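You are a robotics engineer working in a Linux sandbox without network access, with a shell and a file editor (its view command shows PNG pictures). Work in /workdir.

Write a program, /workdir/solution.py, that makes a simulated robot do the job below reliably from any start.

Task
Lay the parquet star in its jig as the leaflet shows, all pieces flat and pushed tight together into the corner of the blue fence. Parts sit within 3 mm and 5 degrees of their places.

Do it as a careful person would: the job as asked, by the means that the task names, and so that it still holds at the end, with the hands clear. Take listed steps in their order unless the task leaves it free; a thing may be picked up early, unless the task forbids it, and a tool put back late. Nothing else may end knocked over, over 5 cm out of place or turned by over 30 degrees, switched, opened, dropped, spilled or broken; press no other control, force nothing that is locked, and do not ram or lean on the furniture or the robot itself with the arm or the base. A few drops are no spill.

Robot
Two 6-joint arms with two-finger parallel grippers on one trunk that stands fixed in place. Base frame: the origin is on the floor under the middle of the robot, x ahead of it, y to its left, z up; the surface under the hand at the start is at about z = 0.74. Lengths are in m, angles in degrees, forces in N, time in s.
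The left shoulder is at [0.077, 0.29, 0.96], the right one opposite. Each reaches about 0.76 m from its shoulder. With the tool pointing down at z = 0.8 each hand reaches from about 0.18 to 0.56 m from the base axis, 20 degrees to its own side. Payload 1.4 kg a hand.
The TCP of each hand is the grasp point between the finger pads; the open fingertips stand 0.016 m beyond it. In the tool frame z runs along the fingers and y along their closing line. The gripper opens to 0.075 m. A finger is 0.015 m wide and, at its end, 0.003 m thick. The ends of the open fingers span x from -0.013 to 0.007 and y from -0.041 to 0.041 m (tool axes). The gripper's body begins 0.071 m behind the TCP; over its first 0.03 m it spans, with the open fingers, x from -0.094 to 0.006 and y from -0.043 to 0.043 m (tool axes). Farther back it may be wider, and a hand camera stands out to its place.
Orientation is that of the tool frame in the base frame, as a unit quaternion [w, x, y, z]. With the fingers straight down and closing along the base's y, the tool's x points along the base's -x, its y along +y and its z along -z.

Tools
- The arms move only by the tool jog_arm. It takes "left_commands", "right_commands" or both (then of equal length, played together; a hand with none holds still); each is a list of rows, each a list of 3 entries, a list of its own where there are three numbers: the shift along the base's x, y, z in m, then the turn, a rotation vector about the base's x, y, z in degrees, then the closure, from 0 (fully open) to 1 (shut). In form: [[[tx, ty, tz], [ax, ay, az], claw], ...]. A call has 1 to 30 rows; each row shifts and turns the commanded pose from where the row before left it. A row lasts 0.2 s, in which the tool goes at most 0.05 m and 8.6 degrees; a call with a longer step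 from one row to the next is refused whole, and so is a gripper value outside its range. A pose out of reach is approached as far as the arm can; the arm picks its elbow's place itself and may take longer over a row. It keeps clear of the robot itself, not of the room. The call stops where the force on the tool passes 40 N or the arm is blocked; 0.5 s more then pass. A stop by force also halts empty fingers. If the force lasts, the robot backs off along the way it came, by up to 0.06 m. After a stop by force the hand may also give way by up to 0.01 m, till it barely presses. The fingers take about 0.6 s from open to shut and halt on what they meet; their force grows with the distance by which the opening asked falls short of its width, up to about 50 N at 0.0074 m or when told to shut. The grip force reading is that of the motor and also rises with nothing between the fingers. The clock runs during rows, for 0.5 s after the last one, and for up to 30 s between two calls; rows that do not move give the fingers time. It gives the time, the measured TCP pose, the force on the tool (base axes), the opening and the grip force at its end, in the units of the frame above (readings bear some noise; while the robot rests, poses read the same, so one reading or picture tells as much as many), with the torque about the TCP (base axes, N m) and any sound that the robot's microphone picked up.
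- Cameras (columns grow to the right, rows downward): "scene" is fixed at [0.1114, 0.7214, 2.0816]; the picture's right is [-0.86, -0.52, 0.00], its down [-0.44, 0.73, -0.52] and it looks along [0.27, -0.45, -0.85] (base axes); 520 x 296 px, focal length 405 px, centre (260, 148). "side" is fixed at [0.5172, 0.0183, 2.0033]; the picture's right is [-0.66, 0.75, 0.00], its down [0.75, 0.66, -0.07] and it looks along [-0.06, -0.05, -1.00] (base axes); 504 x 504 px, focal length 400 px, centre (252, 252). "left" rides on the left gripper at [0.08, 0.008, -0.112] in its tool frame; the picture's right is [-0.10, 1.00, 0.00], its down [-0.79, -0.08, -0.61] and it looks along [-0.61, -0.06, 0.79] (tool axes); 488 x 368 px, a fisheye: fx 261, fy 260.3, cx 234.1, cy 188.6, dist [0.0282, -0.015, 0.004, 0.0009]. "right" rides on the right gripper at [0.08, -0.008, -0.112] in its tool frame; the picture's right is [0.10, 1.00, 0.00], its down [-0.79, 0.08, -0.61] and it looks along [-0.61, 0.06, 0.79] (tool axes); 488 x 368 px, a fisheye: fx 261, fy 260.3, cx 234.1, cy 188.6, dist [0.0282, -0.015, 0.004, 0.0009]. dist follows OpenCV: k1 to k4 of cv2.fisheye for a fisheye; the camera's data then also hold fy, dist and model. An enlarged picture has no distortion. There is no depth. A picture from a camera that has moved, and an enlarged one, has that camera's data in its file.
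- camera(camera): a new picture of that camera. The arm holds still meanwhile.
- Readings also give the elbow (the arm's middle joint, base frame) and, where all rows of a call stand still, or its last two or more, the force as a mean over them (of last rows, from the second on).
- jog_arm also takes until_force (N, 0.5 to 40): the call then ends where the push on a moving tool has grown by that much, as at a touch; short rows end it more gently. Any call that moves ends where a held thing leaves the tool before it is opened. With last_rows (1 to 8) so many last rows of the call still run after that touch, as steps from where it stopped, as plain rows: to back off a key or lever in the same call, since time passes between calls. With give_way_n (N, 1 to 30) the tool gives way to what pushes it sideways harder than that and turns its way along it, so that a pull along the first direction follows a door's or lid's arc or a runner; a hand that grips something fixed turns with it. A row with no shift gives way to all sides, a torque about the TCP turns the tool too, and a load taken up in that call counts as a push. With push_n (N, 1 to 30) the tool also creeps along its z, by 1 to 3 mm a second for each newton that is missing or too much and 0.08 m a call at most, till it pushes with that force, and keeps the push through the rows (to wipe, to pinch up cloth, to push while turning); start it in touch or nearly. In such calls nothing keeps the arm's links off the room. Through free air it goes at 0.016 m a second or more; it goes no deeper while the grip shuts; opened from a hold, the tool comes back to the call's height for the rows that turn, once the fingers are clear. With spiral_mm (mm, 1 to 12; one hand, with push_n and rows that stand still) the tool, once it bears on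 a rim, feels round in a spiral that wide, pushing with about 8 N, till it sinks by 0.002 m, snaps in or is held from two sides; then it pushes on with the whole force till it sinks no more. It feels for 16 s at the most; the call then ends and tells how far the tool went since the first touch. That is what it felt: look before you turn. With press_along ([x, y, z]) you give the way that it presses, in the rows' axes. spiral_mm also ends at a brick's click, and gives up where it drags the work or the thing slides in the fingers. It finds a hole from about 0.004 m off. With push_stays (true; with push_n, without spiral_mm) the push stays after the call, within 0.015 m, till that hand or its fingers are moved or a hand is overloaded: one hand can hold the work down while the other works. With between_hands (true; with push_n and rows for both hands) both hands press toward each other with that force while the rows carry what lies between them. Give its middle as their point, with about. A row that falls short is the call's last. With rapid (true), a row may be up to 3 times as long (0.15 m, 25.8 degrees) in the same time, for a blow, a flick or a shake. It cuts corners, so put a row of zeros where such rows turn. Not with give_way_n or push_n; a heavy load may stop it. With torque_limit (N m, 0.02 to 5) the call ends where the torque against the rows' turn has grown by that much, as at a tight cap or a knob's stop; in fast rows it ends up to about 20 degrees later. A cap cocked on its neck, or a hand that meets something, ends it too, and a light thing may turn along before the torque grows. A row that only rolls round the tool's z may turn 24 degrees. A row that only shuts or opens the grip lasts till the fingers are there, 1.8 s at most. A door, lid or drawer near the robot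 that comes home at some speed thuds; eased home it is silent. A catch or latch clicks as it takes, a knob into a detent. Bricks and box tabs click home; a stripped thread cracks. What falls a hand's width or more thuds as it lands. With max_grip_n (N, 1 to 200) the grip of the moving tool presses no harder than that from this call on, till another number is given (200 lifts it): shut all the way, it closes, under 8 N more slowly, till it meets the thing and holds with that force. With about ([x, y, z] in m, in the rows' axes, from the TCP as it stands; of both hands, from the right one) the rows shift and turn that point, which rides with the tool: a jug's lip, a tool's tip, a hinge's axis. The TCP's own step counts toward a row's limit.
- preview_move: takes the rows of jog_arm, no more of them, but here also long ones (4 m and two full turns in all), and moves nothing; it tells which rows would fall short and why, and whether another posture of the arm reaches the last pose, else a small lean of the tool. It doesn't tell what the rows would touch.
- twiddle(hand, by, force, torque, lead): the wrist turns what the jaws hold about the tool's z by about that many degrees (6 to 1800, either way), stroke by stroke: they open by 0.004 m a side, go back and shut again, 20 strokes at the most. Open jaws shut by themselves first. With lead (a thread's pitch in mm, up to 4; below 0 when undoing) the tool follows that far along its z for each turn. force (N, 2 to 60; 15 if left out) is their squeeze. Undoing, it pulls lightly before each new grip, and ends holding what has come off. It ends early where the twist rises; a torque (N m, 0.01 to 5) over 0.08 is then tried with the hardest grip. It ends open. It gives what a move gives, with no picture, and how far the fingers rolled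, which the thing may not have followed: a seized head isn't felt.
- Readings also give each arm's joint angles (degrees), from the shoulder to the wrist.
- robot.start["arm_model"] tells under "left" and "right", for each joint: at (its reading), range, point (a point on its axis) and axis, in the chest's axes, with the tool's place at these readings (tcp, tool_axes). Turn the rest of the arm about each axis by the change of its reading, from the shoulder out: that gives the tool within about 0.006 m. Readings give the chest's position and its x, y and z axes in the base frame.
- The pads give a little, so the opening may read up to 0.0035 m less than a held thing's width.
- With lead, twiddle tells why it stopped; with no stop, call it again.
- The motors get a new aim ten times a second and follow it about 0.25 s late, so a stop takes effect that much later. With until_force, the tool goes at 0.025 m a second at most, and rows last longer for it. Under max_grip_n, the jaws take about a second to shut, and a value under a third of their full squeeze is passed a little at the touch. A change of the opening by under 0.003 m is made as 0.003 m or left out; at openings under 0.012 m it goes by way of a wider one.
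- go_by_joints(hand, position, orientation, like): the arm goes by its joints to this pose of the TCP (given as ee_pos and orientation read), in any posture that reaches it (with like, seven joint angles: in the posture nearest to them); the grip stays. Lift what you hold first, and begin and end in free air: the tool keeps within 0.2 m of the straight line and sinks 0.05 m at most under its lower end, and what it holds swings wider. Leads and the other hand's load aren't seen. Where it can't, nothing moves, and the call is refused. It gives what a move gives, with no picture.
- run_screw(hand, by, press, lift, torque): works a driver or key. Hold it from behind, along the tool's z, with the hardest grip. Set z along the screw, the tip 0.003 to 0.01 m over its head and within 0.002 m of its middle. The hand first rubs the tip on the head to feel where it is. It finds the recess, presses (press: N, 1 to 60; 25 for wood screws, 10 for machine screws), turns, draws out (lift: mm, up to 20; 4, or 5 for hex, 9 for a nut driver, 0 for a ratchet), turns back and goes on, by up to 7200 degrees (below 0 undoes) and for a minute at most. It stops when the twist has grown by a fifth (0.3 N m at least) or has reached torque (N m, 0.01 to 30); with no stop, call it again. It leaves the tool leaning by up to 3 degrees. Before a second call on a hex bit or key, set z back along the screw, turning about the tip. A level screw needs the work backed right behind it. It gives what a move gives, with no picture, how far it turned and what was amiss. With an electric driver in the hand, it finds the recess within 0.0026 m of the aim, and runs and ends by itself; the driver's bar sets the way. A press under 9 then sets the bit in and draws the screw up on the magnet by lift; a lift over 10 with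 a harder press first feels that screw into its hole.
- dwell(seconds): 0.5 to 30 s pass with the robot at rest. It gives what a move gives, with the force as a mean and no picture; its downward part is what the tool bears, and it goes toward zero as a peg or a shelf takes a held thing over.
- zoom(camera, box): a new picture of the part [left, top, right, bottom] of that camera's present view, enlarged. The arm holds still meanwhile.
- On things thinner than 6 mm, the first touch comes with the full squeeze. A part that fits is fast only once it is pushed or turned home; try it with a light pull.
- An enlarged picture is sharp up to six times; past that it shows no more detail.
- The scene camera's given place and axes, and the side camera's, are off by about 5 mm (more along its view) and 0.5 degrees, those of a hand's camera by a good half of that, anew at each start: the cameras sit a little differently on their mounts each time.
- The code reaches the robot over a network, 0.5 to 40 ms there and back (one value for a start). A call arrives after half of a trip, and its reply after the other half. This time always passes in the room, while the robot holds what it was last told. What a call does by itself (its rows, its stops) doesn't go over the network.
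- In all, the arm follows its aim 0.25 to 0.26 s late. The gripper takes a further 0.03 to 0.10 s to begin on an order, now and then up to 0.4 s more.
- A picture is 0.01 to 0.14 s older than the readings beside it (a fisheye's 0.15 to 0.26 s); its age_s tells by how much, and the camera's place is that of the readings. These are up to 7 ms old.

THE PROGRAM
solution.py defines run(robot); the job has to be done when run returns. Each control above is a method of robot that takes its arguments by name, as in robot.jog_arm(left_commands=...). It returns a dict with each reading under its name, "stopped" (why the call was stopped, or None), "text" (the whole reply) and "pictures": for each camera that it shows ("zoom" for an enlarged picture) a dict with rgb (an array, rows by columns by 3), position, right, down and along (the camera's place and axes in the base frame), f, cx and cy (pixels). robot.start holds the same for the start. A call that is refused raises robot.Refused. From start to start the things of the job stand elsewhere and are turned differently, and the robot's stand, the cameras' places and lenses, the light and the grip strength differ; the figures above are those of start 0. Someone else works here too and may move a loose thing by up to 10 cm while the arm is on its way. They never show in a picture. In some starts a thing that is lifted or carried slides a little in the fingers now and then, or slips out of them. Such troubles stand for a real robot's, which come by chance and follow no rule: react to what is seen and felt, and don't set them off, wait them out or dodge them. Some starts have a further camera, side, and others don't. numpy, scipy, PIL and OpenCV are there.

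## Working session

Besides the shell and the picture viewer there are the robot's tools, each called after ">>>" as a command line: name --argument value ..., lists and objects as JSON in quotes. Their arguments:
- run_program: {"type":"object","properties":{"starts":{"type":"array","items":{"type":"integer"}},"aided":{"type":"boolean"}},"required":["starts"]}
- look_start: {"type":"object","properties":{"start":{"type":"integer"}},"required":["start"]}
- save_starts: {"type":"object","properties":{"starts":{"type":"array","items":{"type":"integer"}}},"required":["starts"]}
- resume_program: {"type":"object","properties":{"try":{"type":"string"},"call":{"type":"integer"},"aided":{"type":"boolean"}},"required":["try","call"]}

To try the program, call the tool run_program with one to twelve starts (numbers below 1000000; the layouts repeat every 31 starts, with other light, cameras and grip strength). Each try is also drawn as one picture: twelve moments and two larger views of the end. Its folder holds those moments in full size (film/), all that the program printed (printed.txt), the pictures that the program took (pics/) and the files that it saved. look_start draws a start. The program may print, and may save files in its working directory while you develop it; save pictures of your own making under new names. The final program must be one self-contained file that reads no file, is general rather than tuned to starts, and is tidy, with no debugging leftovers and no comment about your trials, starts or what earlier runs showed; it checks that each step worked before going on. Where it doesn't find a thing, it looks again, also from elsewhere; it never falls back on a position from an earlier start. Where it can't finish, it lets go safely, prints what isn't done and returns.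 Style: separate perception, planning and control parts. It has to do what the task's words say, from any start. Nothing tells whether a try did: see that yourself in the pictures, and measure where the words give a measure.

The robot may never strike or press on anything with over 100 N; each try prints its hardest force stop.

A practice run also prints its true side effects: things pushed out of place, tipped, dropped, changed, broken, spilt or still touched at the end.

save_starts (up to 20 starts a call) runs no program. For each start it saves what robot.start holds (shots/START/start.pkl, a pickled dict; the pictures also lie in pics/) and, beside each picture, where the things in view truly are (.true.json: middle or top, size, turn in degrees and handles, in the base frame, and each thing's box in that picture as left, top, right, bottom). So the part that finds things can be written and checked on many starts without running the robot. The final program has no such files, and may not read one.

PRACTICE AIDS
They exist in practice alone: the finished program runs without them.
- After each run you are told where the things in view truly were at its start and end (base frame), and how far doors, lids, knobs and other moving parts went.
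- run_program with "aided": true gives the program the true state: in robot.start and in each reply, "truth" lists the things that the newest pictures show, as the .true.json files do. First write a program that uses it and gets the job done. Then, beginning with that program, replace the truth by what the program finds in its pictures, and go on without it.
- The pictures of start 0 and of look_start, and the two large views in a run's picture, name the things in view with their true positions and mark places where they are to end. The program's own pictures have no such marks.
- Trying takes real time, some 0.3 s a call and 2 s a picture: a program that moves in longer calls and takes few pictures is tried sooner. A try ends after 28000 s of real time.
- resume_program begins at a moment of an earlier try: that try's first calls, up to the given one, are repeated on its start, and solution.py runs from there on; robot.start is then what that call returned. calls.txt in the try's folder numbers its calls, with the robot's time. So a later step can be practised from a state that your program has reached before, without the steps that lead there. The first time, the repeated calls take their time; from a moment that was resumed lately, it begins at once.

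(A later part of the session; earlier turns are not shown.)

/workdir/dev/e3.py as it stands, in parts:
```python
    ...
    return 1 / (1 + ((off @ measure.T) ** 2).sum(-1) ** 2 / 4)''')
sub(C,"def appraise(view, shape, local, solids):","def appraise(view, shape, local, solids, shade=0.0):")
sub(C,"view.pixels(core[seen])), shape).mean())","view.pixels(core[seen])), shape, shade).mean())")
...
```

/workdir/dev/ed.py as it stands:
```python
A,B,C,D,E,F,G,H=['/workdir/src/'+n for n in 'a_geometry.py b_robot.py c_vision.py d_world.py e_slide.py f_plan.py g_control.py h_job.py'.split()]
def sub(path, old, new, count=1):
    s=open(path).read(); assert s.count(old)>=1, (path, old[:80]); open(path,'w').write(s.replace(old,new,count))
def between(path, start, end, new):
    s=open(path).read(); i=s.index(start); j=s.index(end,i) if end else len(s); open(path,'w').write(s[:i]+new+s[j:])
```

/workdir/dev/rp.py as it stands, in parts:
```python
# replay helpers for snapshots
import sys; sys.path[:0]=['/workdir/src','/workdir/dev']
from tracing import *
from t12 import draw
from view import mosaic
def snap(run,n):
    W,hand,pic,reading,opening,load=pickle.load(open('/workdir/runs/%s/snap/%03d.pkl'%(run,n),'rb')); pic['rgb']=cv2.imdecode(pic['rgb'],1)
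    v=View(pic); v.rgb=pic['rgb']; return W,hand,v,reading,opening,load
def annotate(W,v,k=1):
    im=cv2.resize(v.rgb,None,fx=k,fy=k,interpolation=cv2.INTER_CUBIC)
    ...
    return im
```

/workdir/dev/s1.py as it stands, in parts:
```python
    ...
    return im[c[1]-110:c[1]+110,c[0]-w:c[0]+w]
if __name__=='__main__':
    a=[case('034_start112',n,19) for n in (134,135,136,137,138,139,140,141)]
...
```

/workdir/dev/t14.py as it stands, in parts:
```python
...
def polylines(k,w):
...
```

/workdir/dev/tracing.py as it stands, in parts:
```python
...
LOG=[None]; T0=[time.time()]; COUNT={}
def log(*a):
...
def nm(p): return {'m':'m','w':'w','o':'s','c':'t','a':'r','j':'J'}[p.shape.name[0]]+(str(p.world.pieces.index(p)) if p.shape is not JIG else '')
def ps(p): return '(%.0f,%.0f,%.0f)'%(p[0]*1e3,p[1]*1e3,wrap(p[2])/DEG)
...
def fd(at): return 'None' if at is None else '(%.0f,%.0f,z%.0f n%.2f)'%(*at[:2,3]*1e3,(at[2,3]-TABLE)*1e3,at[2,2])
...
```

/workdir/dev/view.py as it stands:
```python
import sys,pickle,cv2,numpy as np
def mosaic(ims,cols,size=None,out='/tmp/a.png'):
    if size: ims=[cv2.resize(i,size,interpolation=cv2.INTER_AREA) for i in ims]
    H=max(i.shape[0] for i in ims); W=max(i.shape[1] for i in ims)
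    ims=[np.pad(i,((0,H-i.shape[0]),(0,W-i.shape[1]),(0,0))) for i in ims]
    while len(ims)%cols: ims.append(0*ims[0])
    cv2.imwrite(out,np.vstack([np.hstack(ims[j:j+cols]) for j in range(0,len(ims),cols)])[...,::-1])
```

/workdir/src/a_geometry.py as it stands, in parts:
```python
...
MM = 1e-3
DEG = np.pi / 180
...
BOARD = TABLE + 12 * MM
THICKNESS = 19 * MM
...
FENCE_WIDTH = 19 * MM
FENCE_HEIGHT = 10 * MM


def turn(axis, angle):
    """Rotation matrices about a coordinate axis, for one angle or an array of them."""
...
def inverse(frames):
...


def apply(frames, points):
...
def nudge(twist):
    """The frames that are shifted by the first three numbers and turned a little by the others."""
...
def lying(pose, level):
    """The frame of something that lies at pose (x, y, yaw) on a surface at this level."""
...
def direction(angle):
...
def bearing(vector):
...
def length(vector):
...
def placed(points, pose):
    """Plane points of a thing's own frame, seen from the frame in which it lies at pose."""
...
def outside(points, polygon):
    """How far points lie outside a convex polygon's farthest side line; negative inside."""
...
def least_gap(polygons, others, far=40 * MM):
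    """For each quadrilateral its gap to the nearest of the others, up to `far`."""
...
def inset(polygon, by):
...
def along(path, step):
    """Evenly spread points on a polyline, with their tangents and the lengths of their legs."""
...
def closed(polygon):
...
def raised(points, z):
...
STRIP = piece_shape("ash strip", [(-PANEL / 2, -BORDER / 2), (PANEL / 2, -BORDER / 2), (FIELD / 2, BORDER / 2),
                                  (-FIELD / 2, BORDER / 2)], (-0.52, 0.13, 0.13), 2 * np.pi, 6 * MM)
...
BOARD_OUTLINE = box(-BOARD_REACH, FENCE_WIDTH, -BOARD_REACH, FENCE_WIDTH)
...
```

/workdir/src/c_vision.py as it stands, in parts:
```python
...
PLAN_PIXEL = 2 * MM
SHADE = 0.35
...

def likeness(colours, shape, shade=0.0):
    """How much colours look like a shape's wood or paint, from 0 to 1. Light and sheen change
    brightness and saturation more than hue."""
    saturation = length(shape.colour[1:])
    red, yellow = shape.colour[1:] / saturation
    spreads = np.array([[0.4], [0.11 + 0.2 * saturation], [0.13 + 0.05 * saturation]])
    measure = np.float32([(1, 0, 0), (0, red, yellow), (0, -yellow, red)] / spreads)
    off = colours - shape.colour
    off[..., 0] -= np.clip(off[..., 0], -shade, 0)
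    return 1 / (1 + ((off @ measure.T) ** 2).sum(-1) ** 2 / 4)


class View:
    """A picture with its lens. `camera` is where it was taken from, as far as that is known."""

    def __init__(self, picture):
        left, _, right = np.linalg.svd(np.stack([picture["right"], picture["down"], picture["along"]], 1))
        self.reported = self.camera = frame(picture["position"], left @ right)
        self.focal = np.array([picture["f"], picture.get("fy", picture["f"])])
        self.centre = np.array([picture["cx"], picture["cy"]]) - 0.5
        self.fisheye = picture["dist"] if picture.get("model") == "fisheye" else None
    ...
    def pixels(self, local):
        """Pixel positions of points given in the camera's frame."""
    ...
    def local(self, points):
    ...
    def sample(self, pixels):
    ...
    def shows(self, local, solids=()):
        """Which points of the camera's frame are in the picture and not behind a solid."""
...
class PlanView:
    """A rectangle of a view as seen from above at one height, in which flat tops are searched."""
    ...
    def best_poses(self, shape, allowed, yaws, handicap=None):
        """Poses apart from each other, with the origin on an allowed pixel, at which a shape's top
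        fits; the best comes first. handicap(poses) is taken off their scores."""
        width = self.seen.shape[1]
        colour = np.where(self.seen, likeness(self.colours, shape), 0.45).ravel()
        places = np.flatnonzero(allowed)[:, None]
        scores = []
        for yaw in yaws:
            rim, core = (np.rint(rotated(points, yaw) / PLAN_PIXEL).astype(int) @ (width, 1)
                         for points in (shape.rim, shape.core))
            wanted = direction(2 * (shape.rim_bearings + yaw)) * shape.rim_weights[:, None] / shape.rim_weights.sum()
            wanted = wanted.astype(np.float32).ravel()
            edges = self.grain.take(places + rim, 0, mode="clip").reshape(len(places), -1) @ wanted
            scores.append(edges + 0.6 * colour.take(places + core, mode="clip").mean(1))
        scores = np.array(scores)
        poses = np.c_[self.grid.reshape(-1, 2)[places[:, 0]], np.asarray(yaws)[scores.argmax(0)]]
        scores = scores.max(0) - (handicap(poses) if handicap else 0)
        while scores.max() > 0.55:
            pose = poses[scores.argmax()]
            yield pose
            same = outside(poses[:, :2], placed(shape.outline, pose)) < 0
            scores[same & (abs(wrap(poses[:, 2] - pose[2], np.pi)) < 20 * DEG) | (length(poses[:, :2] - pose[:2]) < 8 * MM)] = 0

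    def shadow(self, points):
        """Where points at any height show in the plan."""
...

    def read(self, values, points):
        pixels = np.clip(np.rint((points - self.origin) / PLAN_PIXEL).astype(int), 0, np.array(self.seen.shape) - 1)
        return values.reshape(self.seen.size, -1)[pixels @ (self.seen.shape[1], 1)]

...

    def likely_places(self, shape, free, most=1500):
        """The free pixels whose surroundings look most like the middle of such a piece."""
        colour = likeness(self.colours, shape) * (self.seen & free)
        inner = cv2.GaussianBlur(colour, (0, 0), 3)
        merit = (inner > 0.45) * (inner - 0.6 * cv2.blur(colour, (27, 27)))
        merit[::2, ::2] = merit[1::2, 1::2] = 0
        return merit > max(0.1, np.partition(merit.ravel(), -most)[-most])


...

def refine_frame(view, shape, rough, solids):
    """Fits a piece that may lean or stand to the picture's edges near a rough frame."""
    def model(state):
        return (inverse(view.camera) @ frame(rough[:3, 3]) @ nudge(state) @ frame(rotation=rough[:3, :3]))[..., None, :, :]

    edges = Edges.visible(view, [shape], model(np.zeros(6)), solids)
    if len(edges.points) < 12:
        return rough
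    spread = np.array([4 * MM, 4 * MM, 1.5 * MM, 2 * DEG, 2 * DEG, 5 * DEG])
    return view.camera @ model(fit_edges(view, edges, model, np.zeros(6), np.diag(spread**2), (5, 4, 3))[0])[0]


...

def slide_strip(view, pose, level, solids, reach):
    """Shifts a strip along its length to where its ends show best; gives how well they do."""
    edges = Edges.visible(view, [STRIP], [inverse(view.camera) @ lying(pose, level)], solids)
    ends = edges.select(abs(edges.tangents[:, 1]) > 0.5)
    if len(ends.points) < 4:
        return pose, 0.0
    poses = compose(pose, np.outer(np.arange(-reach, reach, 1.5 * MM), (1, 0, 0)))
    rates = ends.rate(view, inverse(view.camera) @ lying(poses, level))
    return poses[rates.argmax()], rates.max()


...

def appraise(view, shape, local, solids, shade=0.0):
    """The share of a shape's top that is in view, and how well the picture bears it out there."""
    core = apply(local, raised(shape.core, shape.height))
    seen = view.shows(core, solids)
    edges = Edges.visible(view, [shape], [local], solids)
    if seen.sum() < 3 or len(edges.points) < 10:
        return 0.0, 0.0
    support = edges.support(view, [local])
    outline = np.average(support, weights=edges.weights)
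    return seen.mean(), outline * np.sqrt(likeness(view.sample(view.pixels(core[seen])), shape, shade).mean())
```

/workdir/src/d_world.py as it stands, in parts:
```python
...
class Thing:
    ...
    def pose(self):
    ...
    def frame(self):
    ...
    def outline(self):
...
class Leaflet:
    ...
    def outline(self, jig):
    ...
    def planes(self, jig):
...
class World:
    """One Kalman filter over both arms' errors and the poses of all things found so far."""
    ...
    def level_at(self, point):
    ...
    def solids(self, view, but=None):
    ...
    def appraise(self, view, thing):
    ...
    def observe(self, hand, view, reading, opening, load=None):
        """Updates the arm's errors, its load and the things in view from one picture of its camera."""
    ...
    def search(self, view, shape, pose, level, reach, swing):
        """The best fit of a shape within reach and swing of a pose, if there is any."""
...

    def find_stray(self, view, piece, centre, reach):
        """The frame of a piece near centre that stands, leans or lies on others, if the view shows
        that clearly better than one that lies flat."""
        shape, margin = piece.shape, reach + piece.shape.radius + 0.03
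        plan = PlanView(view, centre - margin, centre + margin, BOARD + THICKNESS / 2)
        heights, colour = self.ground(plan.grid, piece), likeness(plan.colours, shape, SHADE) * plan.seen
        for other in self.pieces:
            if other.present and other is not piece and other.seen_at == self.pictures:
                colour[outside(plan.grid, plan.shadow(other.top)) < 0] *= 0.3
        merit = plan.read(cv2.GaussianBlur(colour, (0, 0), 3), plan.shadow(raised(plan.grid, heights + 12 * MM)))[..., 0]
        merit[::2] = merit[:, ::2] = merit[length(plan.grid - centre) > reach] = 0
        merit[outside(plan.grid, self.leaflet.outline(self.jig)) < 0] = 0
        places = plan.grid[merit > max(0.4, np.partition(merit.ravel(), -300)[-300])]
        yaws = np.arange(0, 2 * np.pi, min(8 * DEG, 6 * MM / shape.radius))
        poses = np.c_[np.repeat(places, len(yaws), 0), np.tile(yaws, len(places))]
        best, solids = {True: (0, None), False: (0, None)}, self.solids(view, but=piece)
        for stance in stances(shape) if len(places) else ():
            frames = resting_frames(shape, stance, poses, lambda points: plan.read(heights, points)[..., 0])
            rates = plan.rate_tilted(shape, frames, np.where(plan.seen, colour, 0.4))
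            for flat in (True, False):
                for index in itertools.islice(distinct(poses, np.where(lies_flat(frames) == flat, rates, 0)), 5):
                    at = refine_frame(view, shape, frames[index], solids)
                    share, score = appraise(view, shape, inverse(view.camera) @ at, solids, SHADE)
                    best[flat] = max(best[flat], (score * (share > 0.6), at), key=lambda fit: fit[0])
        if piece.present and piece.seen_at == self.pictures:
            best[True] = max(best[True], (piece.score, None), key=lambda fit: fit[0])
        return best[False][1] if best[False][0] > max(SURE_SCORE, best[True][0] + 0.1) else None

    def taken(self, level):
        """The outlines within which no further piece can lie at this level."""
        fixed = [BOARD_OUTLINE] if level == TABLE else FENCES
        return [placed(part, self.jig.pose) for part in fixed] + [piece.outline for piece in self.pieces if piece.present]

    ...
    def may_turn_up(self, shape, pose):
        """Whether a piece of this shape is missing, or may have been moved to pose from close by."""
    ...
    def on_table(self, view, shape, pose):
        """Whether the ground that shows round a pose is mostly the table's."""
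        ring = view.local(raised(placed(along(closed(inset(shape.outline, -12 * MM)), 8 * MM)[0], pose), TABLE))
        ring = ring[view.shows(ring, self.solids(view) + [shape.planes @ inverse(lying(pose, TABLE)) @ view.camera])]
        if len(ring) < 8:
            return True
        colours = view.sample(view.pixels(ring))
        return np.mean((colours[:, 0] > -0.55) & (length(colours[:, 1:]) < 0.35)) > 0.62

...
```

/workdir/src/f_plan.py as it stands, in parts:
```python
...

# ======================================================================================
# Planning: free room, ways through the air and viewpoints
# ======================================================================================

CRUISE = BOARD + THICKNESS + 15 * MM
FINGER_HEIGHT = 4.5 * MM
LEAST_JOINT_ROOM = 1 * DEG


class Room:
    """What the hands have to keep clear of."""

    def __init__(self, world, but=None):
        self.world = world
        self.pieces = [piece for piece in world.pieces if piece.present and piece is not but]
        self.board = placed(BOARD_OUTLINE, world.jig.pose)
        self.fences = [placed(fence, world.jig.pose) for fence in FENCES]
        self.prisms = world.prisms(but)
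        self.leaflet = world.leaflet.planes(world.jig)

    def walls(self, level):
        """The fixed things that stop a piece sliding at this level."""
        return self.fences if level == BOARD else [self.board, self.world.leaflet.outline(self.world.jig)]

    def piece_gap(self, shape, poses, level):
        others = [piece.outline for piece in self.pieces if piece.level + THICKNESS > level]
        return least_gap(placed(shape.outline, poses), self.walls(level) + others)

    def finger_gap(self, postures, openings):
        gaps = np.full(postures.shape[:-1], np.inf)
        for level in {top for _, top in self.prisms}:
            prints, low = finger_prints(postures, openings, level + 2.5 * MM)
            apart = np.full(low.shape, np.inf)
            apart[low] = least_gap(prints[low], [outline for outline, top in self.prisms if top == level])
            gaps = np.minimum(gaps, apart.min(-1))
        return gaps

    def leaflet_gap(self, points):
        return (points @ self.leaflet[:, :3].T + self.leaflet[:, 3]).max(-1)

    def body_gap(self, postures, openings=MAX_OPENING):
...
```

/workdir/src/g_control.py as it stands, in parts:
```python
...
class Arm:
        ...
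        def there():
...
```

View /tmp/a.png

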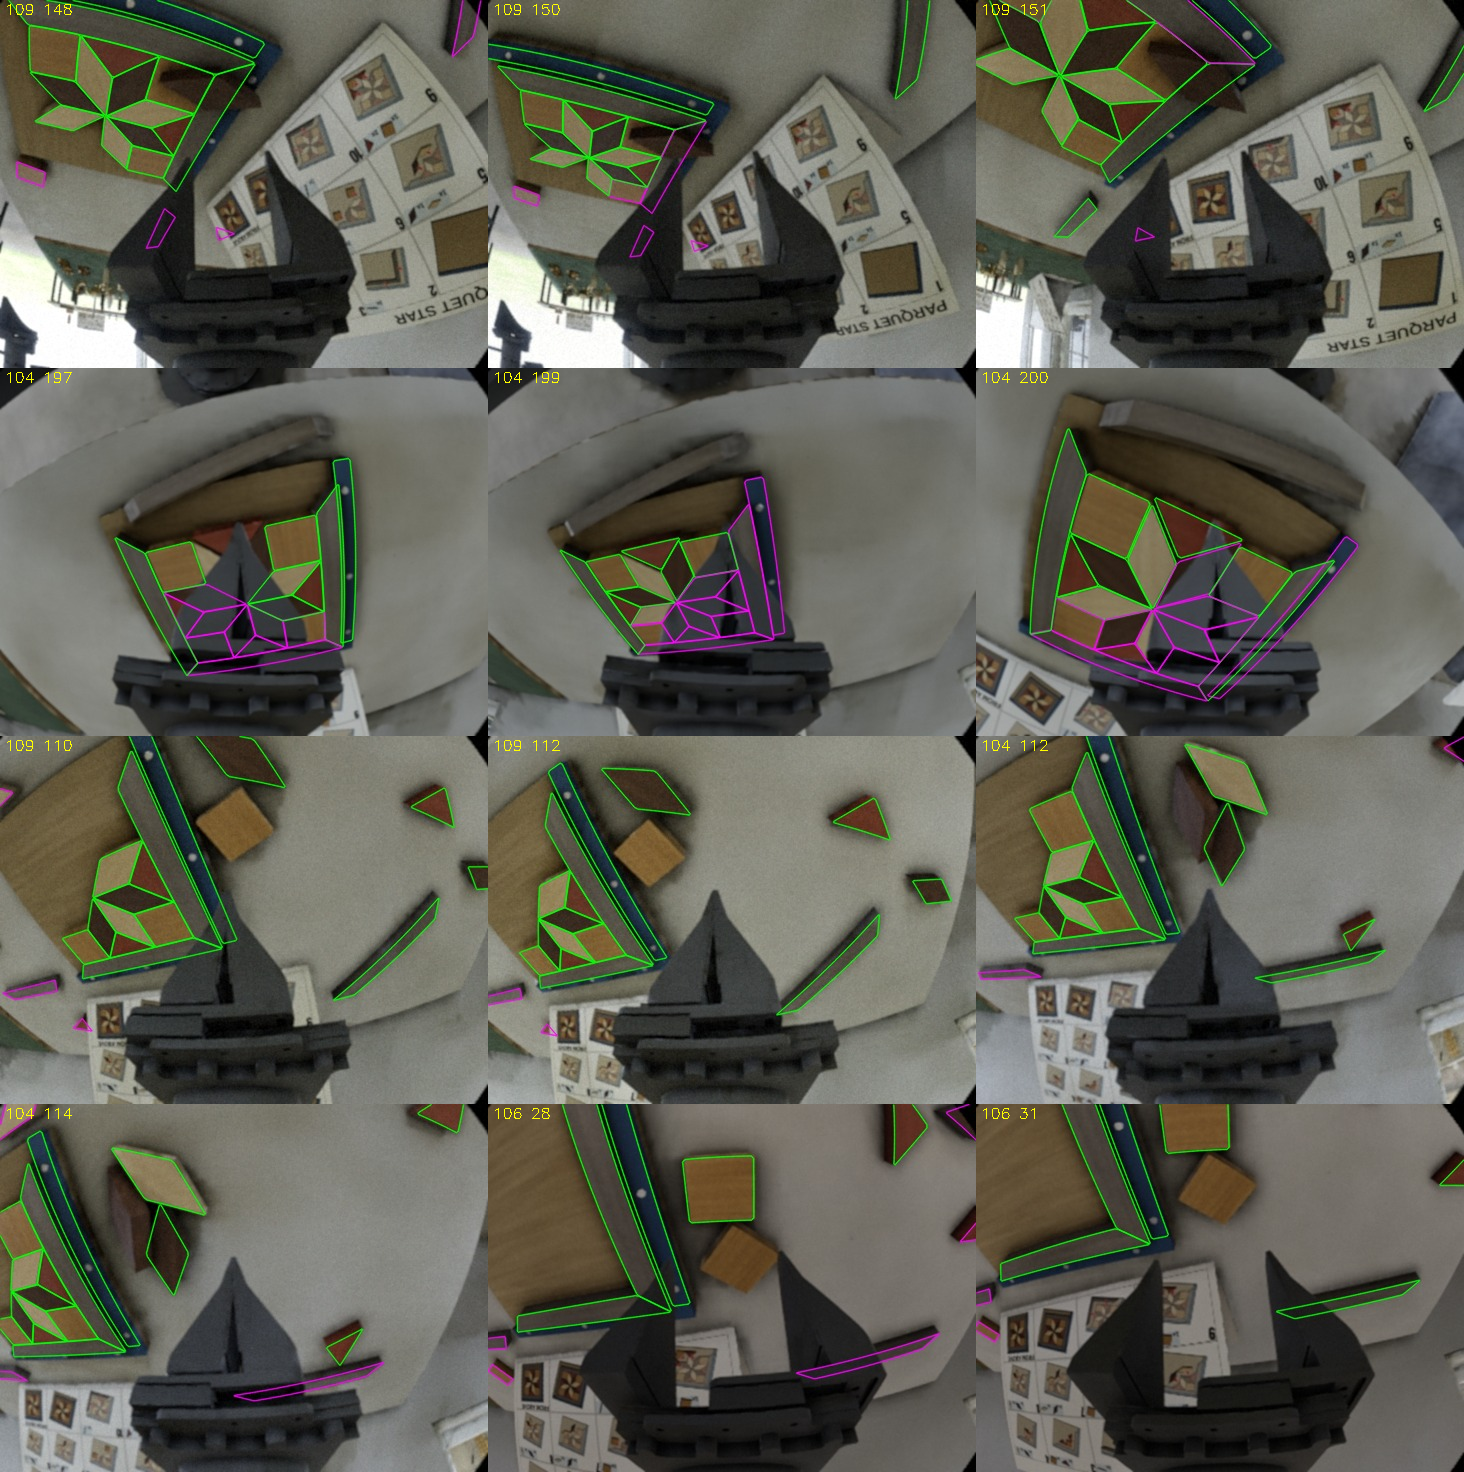

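```bash
cd /workdir/dev; cat > s5.py <<'EOF'
from rp import *
import d_world
LOG[0]=open('/dev/null','w')
o=World.on_table
def ot(s,view,shape,pose):
    r=o(s,view,shape,pose); print('   on_table',shape.name,ps(pose),r,'gap %.1f'%(1e3*least_gap(placed(shape.outline,pose),s.taken(TABLE))),'may',s.may_turn_up(shape,pose)); return r
World.on_table=ot
f=d_world.fit_piece
def fp(view,shape,pose,level,solids):
    r=f(view,shape,pose,level,solids)
    if shape is SQUARE: print('   fit',level,ps(pose),ps(r),np.round(appraise(view,shape,inverse(view.camera)@lying(r,level),solids),2)*100)
    return r
d_world.fit_piece=fp
for run,ns in (('036_start109',(110,112,113,114)),('036_start106',(28,29,30,31,32,33))):
  for n in ns:
    W,hand,v,reading,opening,load=snap(run,n); print(run,n,[(nm(p),p.present,p.sightings,ps(p.pose)) for p in W.pieces if p.shape is SQUARE]); W.observe(hand,v,reading,opening,load)
EOF
python s5.py
```

```text
036_start109 110 [('s0', True, 62, '(534,124,91)'), ('s5', False, 2, '(453,232,107)'), ('s10', True, 15, '(536,-8,1)'), ('s11', True, 12, '(472,-285,3)')]
   fit 0.74 (450,236,24) (450,238,21) [100.  71.]
   on_table oak square (450,238,21) False gap 6.2 may True
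   fit 0.74 (448,226,0) (448,226,1) [100.  37.]
   fit 0.74 (438,256,60) (437,257,60) [100.  32.]
   fit 0.74 (460,230,84) (460,230,81) [100.  27.]
   fit 0.752 (401,120,0) (402,122,1) [100.  35.]
036_start109 112 [('s0', True, 63, '(534,124,91)'), ('s5', False, 2, '(453,232,107)'), ('s10', True, 16, '(536,-8,1)'), ('s11', True, 12, '(472,-285,3)')]
   fit 0.74 (450,240,24) (450,238,20) [100.  86.]
   on_table oak square (450,238,20) False gap 6.4 may True
   fit 0.74 (444,230,0) (445,228,-0) [100.  36.]
   fit 0.74 (456,250,48) (457,248,47) [100.  31.]
   fit 0.74 (460,234,84) (460,234,83) [100.  30.]
   fit 0.752 (449,-16,18) (450,-15,20) [81. 13.]
   fit 0.752 (401,120,0) (399,121,0) [100.  34.]
036_start109 113 [('s0', True, 64, '(534,124,91)'), ('s5', False, 2, '(453,232,107)'), ('s10', True, 17, '(536,-8,1)'), ('s11', True, 12, '(472,-285,3)')]
   fit 0.74 (450,238,24) (451,238,21) [62. 85.]
   fit 0.74 (452,228,0) (451,226,1) [75. 40.]
036_start109 114 [('s0', True, 65, '(534,124,91)'), ('s5', False, 2, '(453,232,107)'), ('s10', True, 18, '(536,-8,1)'), ('s11', True, 12, '(472,-285,3)')]
   fit 0.74 (450,237,24) (450,237,21) [100.  86.]
   on_table oak square (450,237,21) False gap 5.1 may True
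   fit 0.74 (448,227,0) (448,228,1) [100.  35.]
036_start106 28 [('s0', True, 12, '(479,244,82)'), ('s1', False, 3, '(479,244,-8)'), ('s12', True, 6, '(497,-243,55)'), ('s17', True, 6, '(711,-278,26)')]
   fit 0.74 (478,245,82) (479,244,82) [100.  75.]
   fit 0.74 (548,248,48) (550,249,45) [100.  87.]
   on_table oak square (550,249,45) False gap 3.6 may True
   fit 0.74 (532,228,84) (532,227,83) [100.  29.]
   fit 0.752 (514,116,0) (513,117,-0) [100.  28.]
   fit 0.752 (442,116,6) (444,117,0) [100.  26.]
036_start106 29 [('s0', True, 13, '(479,244,82)'), ('s1', False, 3, '(479,244,-8)'), ('s12', True, 6, '(497,-243,55)'), ('s17', True, 6, '(711,-278,26)')]
   fit 0.74 (550,249,48) (550,249,46) [62. 85.]
   fit 0.74 (532,239,0) (534,239,-4) [88. 32.]
036_start106 30 [('s0', True, 14, '(479,244,82)'), ('s1', False, 3, '(479,244,-8)'), ('s12', True, 6, '(497,-243,55)'), ('s17', True, 6, '(711,-279,26)')]
   fit 0.74 (479,245,82) (480,244,82) [100.  69.]
   fit 0.752 (512,116,0) (513,117,0) [100.  30.]
036_start106 31 [('s0', True, 15, '(479,244,82)'), ('s1', False, 3, '(479,244,-8)'), ('s12', True, 6, '(497,-243,55)'), ('s17', True, 6, '(711,-279,26)')]
   fit 0.74 (550,249,48) (550,249,46) [100.  69.]
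   on_table oak square (550,249,46) False gap 3.6 may True
   fit 0.74 (540,251,24) (540,251,25) [100.  21.]
   fit 0.74 (532,227,84) (532,226,83) [100.  29.]
   fit 0.752 (522,115,0) (523,116,-1) [100.  29.]
036_start106 32 [('s0', True, 16, '(479,244,82)'), ('s1', False, 3, '(479,244,-8)'), ('s12', True, 6, '(497,-243,55)'), ('s17', True, 6, '(711,-279,26)')]
036_start106 33 [('s0', True, 17, '(479,244,82)'), ('s1', False, 3, '(479,244,-8)'), ('s12', True, 6, '(497,-243,55)'), ('s17', True, 6, '(711,-279,26)')]
   fit 0.74 (550,247,48) (550,248,46) [100.  90.]
   on_table oak square (550,248,46) False gap 3.6 may True
   fit 0.74 (550,239,24) (549,240,25) [94. 36.]
```

```bash
cd /workdir/dev; cat > s5.py <<'EOF'
from rp import *
import d_world,glob
LOG[0]=open('/dev/null','w')
def ot(self,view,shape,pose):
    ring = view.local(raised(placed(along(closed(inset(shape.outline, -12 * MM)), 8 * MM)[0], pose), TABLE))
    ring = ring[view.shows(ring, self.solids(view) + [shape.planes @ inverse(lying(pose, TABLE)) @ view.camera])]
    if len(ring)<8: return True
    c=view.sample(view.pixels(ring)); f=np.mean((c[:, 0] > -0.55) & (length(c[:, 1:]) < 0.35))
    if f<=.62: print('  ',TAG,shape.name,ps(pose),'%.2f'%f,'bright %.2f chroma %.2f'%(np.mean(c[:,0]>-.55),np.mean(length(c[:,1:])<.35)),'n',len(ring),'area %.0f'%(1e3*outside(pose[:2],self.work_area)) if self.spots else '', 'may',self.may_turn_up(shape,pose),'gap %.1f'%(1e3*least_gap(placed(shape.outline,pose),self.taken(TABLE))))
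    return f>.62
World.on_table=ot
for run,ns in (('036_start109',(110,112,113,114)+tuple(range(154,184))),('036_start106',(28,29,30,31,32,33)),('036_start104',range(197,240)),('034_start118',range(146,180)),('034_start103',range(1,16)),('034_start110',range(1,16))):
  for n in ns:
    TAG=run+' %d'%n
    W,hand,v,reading,opening,load=snap(run,n); W.observe(hand,v,reading,opening,load)
EOF
python s5.py
```

```text
   036_start109 110 oak square (450,238,21) 0.41 bright 0.41 chroma 0.94 n 32 area -201 may True gap 6.2
   036_start109 112 oak square (450,238,20) 0.38 bright 0.38 chroma 0.72 n 32 area -200 may True gap 6.4
   036_start109 114 oak square (450,237,21) 0.53 bright 0.53 chroma 0.93 n 30 area -201 may True gap 5.1
   036_start106 28 oak square (550,249,45) 0.43 bright 0.53 chroma 0.70 n 30 area -216 may True gap 3.6
   036_start106 31 oak square (550,249,46) 0.59 bright 0.62 chroma 0.97 n 34 area -216 may True gap 3.6
   036_start106 33 oak square (550,248,46) 0.53 bright 0.60 chroma 0.87 n 15 area -216 may True gap 3.6
```

```bash
cd /workdir; cp -r src dev/src_v2; cat > /tmp/e1.py <<'EOF'
import sys; sys.path.insert(0,'/workdir/dev')
from ed import *
# likeness by colour
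between(C,'def likeness(colours','class View','''def likeness(colours, colour, shade=0.0):
    """How much colours look like a wood or paint, from 0 to 1. Light and sheen change brightness
    and saturation more than hue."""
    saturation = length(colour[1:])
    red, yellow = direction(bearing(colour[1:]))
    spreads = np.array([[0.4], [0.11 + 0.2 * saturation], [0.13 + 0.05 * saturation]])
    measure = np.float32([(1, 0, 0), (0, red, yellow), (0, -yellow, red)] / spreads)
    off = colours - colour
    off[..., 0] -= np.clip(off[..., 0], -shade, 0)
    return 1 / (1 + ((off @ measure.T) ** 2).sum(-1) ** 2 / 4)


''')
sub(C,'likeness(self.colours, shape), 0.45','likeness(self.colours, shape.colour), 0.45')
sub(C,'likeness(self.colours, shape) * (self.seen & free)','likeness(self.colours, shape.colour) * (self.seen & free)')
sub(C,'def appraise(view, shape, local, solids, shade=0.0):','def appraise(view, shape, local, solids):')
sub(C,'likeness(view.sample(view.pixels(core[seen])), shape, shade)','likeness(view.sample(view.pixels(core[seen])), shape.colour)')
between(C,'    def read(self, values','    def likely_places','''    def index(self, points):
        """The numbers of the pixels at these points of the plan."""
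        pixels = np.clip((points - self.origin) / PLAN_PIXEL + 0.5, 0, np.array(self.seen.shape) - 1).astype(int)
        return pixels[..., 0] * self.seen.shape[1] + pixels[..., 1]

    def silhouette(self, outline, low, high):
        """Which pixels a prism covers."""
        corners = (self.shadow(np.vstack([raised(outline, low), raised(outline, high)])) - self.origin) / PLAN_PIXEL
        return cv2.fillConvexPoly(np.zeros(self.seen.shape, np.uint8), cv2.convexHull(np.int32(corners[:, ::-1] + 0.5)), 1) > 0

''')
between(C,'def refine_frame(','def slide_strip','')
between(D,'    def find_stray(','    def taken(','')
sub(D,'''        """Whether the ground that shows round a pose is mostly the table's."""
''','''        """Whether a pose is in the work area, or the ground that shows round it is mostly the table's."""
        if self.spots and outside(pose[:2], self.work_area) < 0:
            return True
''')
s=open(D).read()+'''

# ======================================================================================
# Perception: pieces that stand, lean or lie on others
# ======================================================================================

STRAY_STEPS = np.array([7, 6, 5, 4, 3, 2.2, 1.6, 1.2]) * MM
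LEAST_STRAY_RATE = 0.8


class StraySearch:
    """Looks for a piece, turned any way, in several views at once."""

    def __init__(self, world, views, piece, centre, reach):
        self.world, self.piece, self.centre, self.reach = world, piece, centre, reach
        margin = reach + piece.shape.radius + 0.04
        self.plans = [PlanView(view, centre - margin, centre + margin, BOARD + THICKNESS / 2) for view in views]
        self.evidence = [self.unexplained(plan) for plan in self.plans]
        self.ground = cv2.erode(world.ground(self.plans[0].grid, piece), np.ones((3, 3))).ravel()
        self.middle = np.array([0, 0, THICKNESS / 2])
        self.points = piece.shape.edge_points[::2] - self.middle
        self.tangents, self.weights = piece.shape.edge_tangents[::2], piece.shape.edge_weights[::2]
        self.faces = piece.shape.planes[0] @ frame(self.middle)
        self.on_face = abs(self.points @ self.faces[:, :3].T + self.faces[:, 3]) < 0.01 * MM
        self.skin = np.vstack([raised(piece.shape.core, z) for z in (-6 * MM, 6 * MM)])

    def unexplained(self, plan):
        """How much each pixel looks like the piece and unlike what is known to be there."""
        board = plan.silhouette(placed(BOARD_OUTLINE, self.world.jig.pose), BOARD, BOARD)
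        expected = likeness(plan.colours, np.zeros(3), SHADE) * ~board
        for other in self.world.pieces:
            if other.present and other is not self.piece:
                covered = plan.silhouette(other.outline, other.level, other.level + THICKNESS)
                expected[covered] = np.maximum(expected[covered], likeness(plan.colours[covered], other.shape.colour, SHADE))
                board &= ~covered
        expected[board] = likeness(plan.colours[board], BOARD_COLOUR, SHADE)
        return (likeness(plan.colours, self.piece.shape.colour, SHADE) * (1 - 0.7 * expected) * plan.seen).astype(np.float32)

    def under(self, frames):
        """The piece's edge points at these frames of its middle, and the heights of the ground there."""
        points = apply(frames, self.points)
        return points, self.ground[self.plans[0].index(points[..., :2])]

    def settle(self, frames):
        points, ground = self.under(frames)
        frames[:, 2, 3] += (ground - points[..., 2]).max(1)
        return frames

    def rate(self, frames):
        """How well the views bear out the piece's edges and colour at each frame."""
        points, ahead, skin = (apply(frames, part) for part in (self.points, self.points + MM * self.tangents, self.skin))
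        edges, colour, shown = np.zeros((3, len(frames)))
        for plan, evidence in zip(self.plans, self.evidence):
            here = plan.shadow(points)
            run, at, inner = plan.shadow(ahead) - here, plan.index(here), plan.index(plan.shadow(skin))
            facing = np.float32(inverse(frames) @ np.r_[plan.eye, 1] @ self.faces.T > 0) @ self.on_face.T
            weights = np.interp(facing, (0, 1, 2), (0, 1, 0.4)) * self.weights
            match = -(plan.grain[at] * direction(2 * bearing(run))).sum(-1)
            edges += (match * weights).sum(1) / weights.sum(1)
            colour += evidence.ravel()[inner].mean(1)
            shown += plan.seen.ravel()[inner].mean(1)
        astray = np.maximum(length(frames[:, :2, 3] - self.centre) - self.reach, 0) / 0.05
        return (edges + colour) / np.maximum(shown + 0.1, 0.6 * len(self.plans)) - astray

    def guesses(self, count):
        """Random frames, most of them where the views agree on the piece's colour."""
        rng, grid = self.world.rng, self.plans[0].grid.reshape(-1, 2)
        above = raised(grid, self.ground + 15 * MM)
        places = [plan.index(plan.shadow(above)) for plan in self.plans]
        colour = sum(cv2.GaussianBlur(evidence, (0, 0), 3).ravel()[at] for evidence, at in zip(self.evidence, places))
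        odds = (colour / (0.5 + sum(plan.seen.ravel()[at] for plan, at in zip(self.plans, places)))) ** 6 + 1e-12
        odds *= (length(grid - self.centre) < self.reach) * (outside(grid, self.world.leaflet.outline(self.world.jig)) > 0)
        yaw, spin = rng.uniform(0, 2 * np.pi, (2, count))
        spin = rng.normal(0, 3 * DEG, count) + np.pi * (spin > np.pi) if self.piece.shape is STRIP else spin
        lean = np.clip(rng.uniform(-15, 110, count), 0, 90) * DEG
        return frame(above[rng.choice(len(odds), count, p=odds / odds.sum())], turn(2, yaw) @ turn(0, lean) @ turn(2, spin))

    def best(self):
        """The piece's likeliest frame, its rate, and whether it lies flat on the table or the board."""
        frames = self.settle(self.guesses(5000))
        rates, levers = self.rate(frames), np.hypot(*np.roll(abs(self.points).max(0)[[[1, 2, 0], [2, 0, 1]]], 0))
        for count, step in zip(2 ** np.arange(len(STRAY_STEPS), 0, -1), STRAY_STEPS):
            leaders = frames[np.argsort(-rates)[:count], None]
            jiggles = step * self.world.rng.normal(0, 1, (count, 2048 // count, 6)) * self.world.rng.random((count, 2048 // count, 1))
            jiggles[:, 0] = 0
            tries = self.settle((leaders @ nudge(jiggles / np.r_[1, 1, 1, levers])).reshape(-1, 4, 4))
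            rates = self.rate(tries).reshape(count, -1)
            frames, rates = tries.reshape(count, -1, 4, 4)[np.arange(count), rates.argmax(1)], rates.max(1)
        at = frames[rates.argmax()]
        ground = self.under(at)[1]
        flat = at[2, 2] > np.cos(25 * DEG) and ground.max() == self.world.level_at(at[:2, 3])
        return at @ frame(-self.middle), rates.max(), flat
'''
open(D,'w').write(s)
sub(A,"FENCE_HEIGHT = 10 * MM\n","FENCE_HEIGHT = 10 * MM\nBOARD_COLOUR = np.array([-0.5, 0.4, 0.8])\n")
EOF
python /tmp/e1.py; cd dev; sed -i "/find_stray/d" tracing.py; cat > s6.py <<'EOF'
from rp import *
LOG[0]=open('/dev/null','w')
for run,ns in (('036_start109',(30,110)),('036_start106',(28,76)),('036_start104',(30,197)),('036_start102',(30,60)),('034_start103',(30,60)),('034_start110',(30,60)),('034_start118',(30,60))):
  for n in ns:
    W,hand,v,reading,opening,load=snap(run,n); W.observe(hand,v,reading,opening,load)
    pl=PlanView(v,W.jig.pose[:2]-.27,W.jig.pose[:2],BOARD); m=pl.silhouette(placed(inset(BOARD_OUTLINE,.025),W.jig.pose),BOARD,BOARD)&pl.seen
    for p in W.pieces:
        if p.present: m&=~pl.silhouette(p.outline,p.level,p.level+THICKNESS)
    if m.sum()>200: print(run,n,m.sum(),np.percentile(pl.colours[m],[20,50,80],axis=0).T.round(2).tolist())
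EOF
python s6.py
```

```text
036_start109 30 5767 [[-0.58, -0.41, -0.36], [0.32, 0.34, 0.37], [0.68, 0.72, 0.81]]
036_start109 110 6334 [[-0.5, -0.44, -0.39], [0.31, 0.33, 0.36], [0.65, 0.69, 0.74]]
036_start106 28 7767 [[-0.44, -0.36, -0.32], [0.32, 0.34, 0.36], [0.67, 0.7, 0.74]]
036_start106 76 8188 [[-0.64, -0.38, -0.34], [0.33, 0.34, 0.39], [0.66, 0.69, 0.73]]
036_start104 30 2214 [[-0.71, -0.45, -0.33], [0.31, 0.34, 0.37], [0.63, 0.7, 0.77]]
036_start104 197 1603 [[-1.22, -0.98, -0.73], [0.42, 0.49, 0.68], [0.8, 0.89, 1.0]]
036_start102 30 11689 [[-0.4, -0.34, -0.29], [0.33, 0.35, 0.37], [0.69, 0.73, 0.76]]
036_start102 60 5148 [[-0.55, -0.45, -0.4], [0.35, 0.37, 0.39], [0.73, 0.76, 0.79]]
034_start103 30 5073 [[-0.63, -0.48, -0.42], [0.33, 0.35, 0.4], [0.66, 0.7, 0.77]]
034_start110 30 6287 [[-0.56, -0.45, -0.38], [0.31, 0.33, 0.36], [0.66, 0.7, 0.75]]
034_start110 60 3866 [[-0.43, 0.03, 0.09], [0.32, 0.34, 0.37], [0.58, 0.63, 0.71]]
034_start118 30 4142 [[-0.55, -0.39, -0.3], [0.3, 0.31, 0.33], [0.61, 0.65, 0.69]]
034_start118 60 2426 [[-0.78, -0.51, -0.39], [0.31, 0.33, 0.38], [0.64, 0.68, 0.75]]
```

```bash
cd /workdir/dev; sed -i 's/BOARD_COLOUR = np.array(\[-0.5, 0.4, 0.8\])/BOARD_COLOUR = np.array([-0.38, 0.34, 0.7])/' ../src/a_geometry.py; cat > s7.py <<'EOF'
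# collects seek episodes: views since the last handling
from rp import *
import re
LOG[0]=open('/dev/null','w'); out=[]
for run in sys.argv[2:]:
    pics=[]; cur=None; eps=[]
    for l in open('/workdir/runs/%s/log.txt'%run):
        if re.search(r'BUTTER|RAKE|RESCUE|CARRY|PUSH|DRAG|SEARCH|sought',l):
            if cur and len(pics)>=1: eps.append((cur,pics[-5:])); cur=None
            if 'sought' not in l: pics=[]
        m=re.search(r'pic (\d+)',l)
        if m: pics.append(int(m[1]))
        m=re.search(r'SEEK \w(\d+) \((-?\d+),(-?\d+)',l)
        if m: cur=(int(m[1]),np.array([int(m[2]),int(m[3])])*MM)
    for (idx,c),ns in eps[:19]:
        vs=[]
        for n in ns:
            W,hand,v,reading,opening,load=snap(run,n); W.observe(hand,v,reading,opening,load); v.colours=v.colours.astype(np.float16); vs.append(v)
        out.append((run,ns,idx,c,W,vs)); print(run,ns,nm(W.pieces[idx]),W.pieces[idx].present,flush=True)
pickle.dump(out,open(sys.argv[1],'wb'))
EOF
(python s7.py /tmp/ep1.pkl 036_start102 036_start104 > /tmp/o1 & python s7.py /tmp/ep2.pkl 036_start106 036_start109 035_start118 >/tmp/o2; wait); cat /tmp/o1 /tmp/o2 | wc -l
cat > s8.py <<'EOF'
from rp import *
def wire(v,im,shape,at,col,k):
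    for z in (0,THICKNESS):
        P=v.pixels(v.local(apply(at,raised(along(closed(shape.outline),.004)[0],z)))); cv2.polylines(im,[np.int32(((P+.5)*k-.5)*16)],True,col,1,cv2.LINE_AA,4)
def tile(v,shape,at,txt,S=180):
    c=v.pixels(v.local(apply(at,np.array([[0,0,.01]]))))[0]; r=int(np.clip(1.35*shape.radius*260/length(v.local(at[None,:3,3]))[0],40,170)); k=S/2/r
    im=cv2.resize(np.clip(v.rgb*1.3,0,255).astype(np.uint8),None,fx=k,fy=k,interpolation=cv2.INTER_CUBIC); wire(v,im,shape,at,(0,255,255),k)
    im=cv2.getRectSubPix(im,(S,S),tuple(c*k)); cv2.putText(im,txt,(2,12),0,.42,(255,255,0),1); return im
if __name__=='__main__':
  ims=[]
  for i,(run,ns,idx,c,W,vs) in enumerate(pickle.load(open(sys.argv[1],'rb'))):
    for v in vs: v.colours=v.colours.astype(np.float32)
    p=W.pieces[idx]; t=time.time(); S=StraySearch(W,vs,p,c,.13); res=[S.best() for _ in range(2)]; at,rate,flat=res[0]
    print(i,run[-3:],ns,nm(p),p.present,' | '.join('%s %.2f %s'%(fd(a@frame((0,0,THICKNESS/2))),r,'FLAT' if f else '') for a,r,f in res),'%.1fs'%((time.time()-t)/2),flush=True)
    ims+=[tile(v,p.shape,at,'%d %.2f %s'%(i,rate,'FLAT' if flat else 'n%.2f'%at[2,2])) for v in (vs[0],vs[-1])]
  while len(ims)%8: ims.append(ims[0]*0)
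  cv2.imwrite(sys.argv[2],np.vstack([np.hstack(ims[i:i+8]) for i in range(0,len(ims),8)])[...,::-1])
EOF
(python s8.py /tmp/ep1.pkl /tmp/a.png > /tmp/o1 2>&1 & python s8.py /tmp/ep2.pkl /tmp/b.png >/tmp/o2 2>&1; wait); cat /tmp/o1 /tmp/o2
```

```text
67
0 102 [32, 33, 34, 35, 36] r12 False (553,-381,z18 n0.49) 1.35  | (553,-368,z20 n-0.48) 1.37  1.7s
1 102 [37] r12 True (516,-450,z12 n1.00) 1.22 FLAT | (516,-450,z11 n1.00) 1.22 FLAT 0.5s
2 102 [43, 44, 45, 46, 47] r3 False (456,-32,z36 n0.01) 1.34  | (453,-37,z33 n0.04) 1.40  1.7s
3 102 [48, 49] r3 False (437,-23,z29 n1.00) 1.46  | (438,-23,z29 n1.00) 1.46  0.7s
4 102 [50, 51] r3 False (438,-51,z28 n1.00) 1.54  | (438,-51,z28 n1.00) 1.54  0.8s
5 102 [52] r3 True (440,-74,z23 n0.99) 1.57 FLAT | (440,-74,z23 n0.99) 1.57 FLAT 0.5s
6 102 [65, 66, 67, 68, 69] t17 False (485,-248,z30 n0.01) 1.59  | (485,-248,z30 n-0.00) 1.59  0.8s
7 102 [70, 71] t17 False (509,-261,z24 n0.92) 1.72  | (509,-261,z23 n0.92) 1.72  0.4s
8 102 [72] t17 True (503,-285,z14 n0.97) 1.69 FLAT | (503,-285,z14 n0.98) 1.69 FLAT 0.3s
9 102 [114, 115, 116, 117, 118] m0 False (453,75,z19 n0.00) 1.68  | (453,75,z19 n0.00) 1.68  1.0s
10 102 [119] m0 True (479,75,z12 n1.00) 1.61 FLAT | (479,75,z12 n1.00) 1.61 FLAT 0.3s
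11 102 [154, 155, 156, 157, 158] m5 False (255,-10,z21 n0.04) 1.73  | (254,-11,z20 n0.02) 1.73  1.1s
12 102 [159, 160] m5 False (242,14,z22 n-0.01) 1.71  | (243,15,z22 n0.02) 1.70  0.5s
13 102 [161, 162, 163] m5 True (214,41,z39 n0.16) 1.44  | (216,38,z35 n0.39) 1.44  0.7s
14 102 [188, 189, 190, 191, 192] t17 True (475,-303,z10 n1.00) 0.93 FLAT | (475,-305,z11 n1.00) 0.93 FLAT 0.9s
15 104 [16, 17, 18, 19, 20] r12 False (563,-284,z18 n1.00) 0.96  | (564,-283,z17 n1.00) 0.97  1.8s
16 104 [21, 22] r12 False (565,-283,z17 n1.00) 0.99  | (563,-284,z25 n0.82) 0.93  0.8s
17 104 [23, 24] r12 True (542,-325,z15 n0.93) 1.00 FLAT | (541,-329,z18 n0.92) 1.00 FLAT 0.8s
18 104 [83, 84, 85, 86] s10 False (486,-54,z44 n1.00) 1.42  | (487,-54,z44 n0.99) 1.42  0.9s
19 104 [87] s10 True (436,-80,z22 n1.00) 1.47 FLAT | (435,-80,z22 n1.00) 1.48 FLAT 0.3s
20 104 [105, 106, 107, 108, 109] w9 False (469,103,z20 n0.01) 1.45  | (469,104,z20 n0.01) 1.45  1.1s
21 104 [110, 111] w9 False (465,85,z24 n0.23) 1.60  | (472,83,z31 n0.35) 1.65  0.5s
22 104 [112, 113, 114, 115, 116] w9 False (446,121,z19 n0.82) 1.21  | (446,121,z19 n0.81) 1.21  1.0s
23 104 [128, 129] m3 True (426,-92,z26 n0.99) 1.44 FLAT | (426,-93,z27 n0.99) 1.44 FLAT 0.5s
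24 104 [166, 167, 168] t0 True (393,-67,z24 n0.99) 1.76 FLAT | (393,-67,z24 n0.99) 1.76 FLAT 0.6s
25 104 [192, 193, 194, 195, 196] r2 False (398,-42,z41 n1.00) 1.39  | (399,-42,z41 n1.00) 1.39  1.8s
26 104 [198, 199, 200, 201, 202] r2 False (315,-54,z21 n0.26) 1.27  | (315,-54,z21 n-0.26) 1.27  1.7s
27 104 [235, 236, 237, 238, 239] r2 False (317,-69,z22 n-0.18) 1.26  | (315,-61,z24 n0.21) 1.27  1.6s
28 104 [271, 272, 273, 274, 275] r2 False (314,-50,z22 n0.18) 1.22  | (314,-48,z23 n-0.11) 1.22  1.5s
29 104 [306, 307, 308, 309, 310] r2 False (315,-56,z23 n0.21) 1.27  | (315,-59,z24 n-0.21) 1.26  1.6s
30 104 [342, 343, 344, 345, 346] r2 False (315,-49,z21 n-0.27) 1.25  | (315,-50,z21 n-0.26) 1.25  1.6s
31 104 [377, 378, 379, 380, 381] r2 False (317,-64,z25 n0.22) 1.12  | (314,-49,z21 n0.15) 1.15  1.5s
0 106 [29, 30, 31, 32, 33] s1 True (549,250,z20 n0.94) 1.65 FLAT | (549,250,z19 n0.94) 1.65 FLAT 1.0s
1 106 [35, 36, 37, 38] s0 True (509,208,z29 n0.99) 1.73  | (509,208,z29 n0.99) 1.72  0.9s
2 106 [46, 47, 48, 49, 50] t13 False (578,-146,z17 n0.89) 1.80  | (578,-146,z17 n0.90) 1.80  0.9s
3 106 [51, 52] t13 False (567,-144,z17 n0.92) 1.74  | (567,-144,z18 n0.91) 1.74  0.4s
4 106 [53] t13 True (563,-155,z11 n1.00) 1.68 FLAT | (562,-154,z12 n0.99) 1.68 FLAT 0.3s
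5 106 [71, 72, 73, 74, 75] w6 False (481,99,z33 n0.01) 1.38  | (480,98,z32 n-0.02) 1.38  1.0s
6 106 [76, 77, 78, 79, 80] w6 False (468,104,z32 n0.70) 1.38  | (468,104,z32 n0.71) 1.38  1.0s
7 106 [96, 97] w10 True (466,260,z17 n0.91) 1.59  | (466,261,z17 n0.93) 1.59 FLAT 0.5s
8 106 [101, 102, 103, 104, 105] w10 True (466,260,z17 n0.91) 1.60 FLAT | (466,260,z17 n0.90) 1.60  1.0s
9 106 [105, 106, 107, 108, 109] w11 False (470,114,z32 n0.09) 1.30  | (469,71,z22 n1.00) 1.28 FLAT 1.0s
10 106 [110, 111] w11 True (467,50,z24 n0.99) 1.42 FLAT | (468,51,z23 n1.00) 1.42 FLAT 0.5s
11 106 [110, 111, 112, 113, 114] w10 True (465,260,z17 n0.90) 1.53  | (465,259,z17 n0.89) 1.53  1.1s
12 106 [112, 113, 114, 115, 116] w11 True (467,47,z22 n1.00) 1.36 FLAT | (465,45,z22 n1.00) 1.36 FLAT 1.0s
13 106 [139, 140, 141, 142, 143] w10 False (466,260,z17 n0.92) 1.65 FLAT | (466,261,z16 n0.96) 1.65 FLAT 1.0s
14 109 [51, 52, 53, 54, 55] w7 False (450,203,z34 n0.97) 1.51  | (450,203,z33 n0.96) 1.51  1.1s
15 109 [56, 57] w7 False (415,247,z30 n0.01) 1.63  | (412,242,z26 n0.01) 1.63  0.5s
16 109 [58] w7 True (391,260,z12 n0.99) 1.53 FLAT | (391,260,z12 n0.99) 1.53 FLAT 0.3s
17 109 [73, 74, 75, 76, 77] m8 False (396,175,z40 n1.00) 1.54  | (396,175,z40 n1.00) 1.54  1.1s
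18 109 [78] m8 True (326,119,z24 n0.99) 1.43 FLAT | (326,120,z24 n0.99) 1.43 FLAT 0.3s
19 109 [98, 99, 100, 101, 102] s5 False (436,190,z35 n0.94) 1.71  | (436,190,z35 n0.94) 1.71  1.1s
20 109 [103, 104, 105, 106, 107] s5 False (432,225,z22 n0.95) 1.73  | (432,224,z21 n0.92) 1.73  1.0s
21 109 [108, 109] s5 False (432,225,z21 n0.94) 1.69  | (432,225,z21 n0.94) 1.69  0.5s
22 109 [110, 111, 112, 113, 114] s5 True (450,238,z11 n1.00) 1.76 FLAT | (450,238,z11 n1.00) 1.76 FLAT 1.0s
23 109 [116, 117, 118] s11 True (478,-5,z31 n0.94) 1.34  | (479,-5,z31 n0.94) 1.35  0.7s
24 109 [119] s11 True (467,-0,z24 n1.00) 1.38 FLAT | (467,0,z24 n1.00) 1.38 FLAT 0.3s
25 109 [149, 150, 151, 152, 153] w3 False (560,143,z41 n1.00) 1.44  | (560,143,z41 n1.00) 1.44  1.0s
26 109 [184, 185, 186, 187, 188] w3 False (559,143,z41 n1.00) 1.47  | (559,143,z41 n1.00) 1.47  1.0s
27 109 [220, 221, 222, 223, 224] w3 False (559,143,z42 n1.00) 1.51  | (560,143,z42 n1.00) 1.51  1.1s
28 109 [257, 258, 259, 260, 261] w3 False (558,144,z43 n1.00) 1.48  | (558,144,z43 n0.99) 1.48  1.1s
29 109 [292, 293, 294, 295, 296] w3 False (561,142,z41 n1.00) 1.43  | (561,142,z41 n1.00) 1.42  1.1s
30 109 [328, 329, 330, 331, 332] w3 False (561,144,z42 n1.00) 1.47  | (561,144,z42 n1.00) 1.47  1.1s
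31 118 [1, 2] r10 False (597,-314,z15 n-0.06) 1.22  | (597,-313,z15 n0.09) 1.22  0.9s
32 118 [3, 4, 5] r10 False (566,-320,z16 n0.08) 1.28  | (565,-319,z16 n0.12) 1.28  1.1s
33 118 [6, 7, 8, 9] r10 False (541,-347,z16 n0.13) 1.22  | (537,-343,z16 n0.15) 1.22  1.4s
34 118 [10] r10 True (561,-327,z12 n0.99) 1.20 FLAT | (561,-328,z13 n0.99) 1.20 FLAT 0.5s
```

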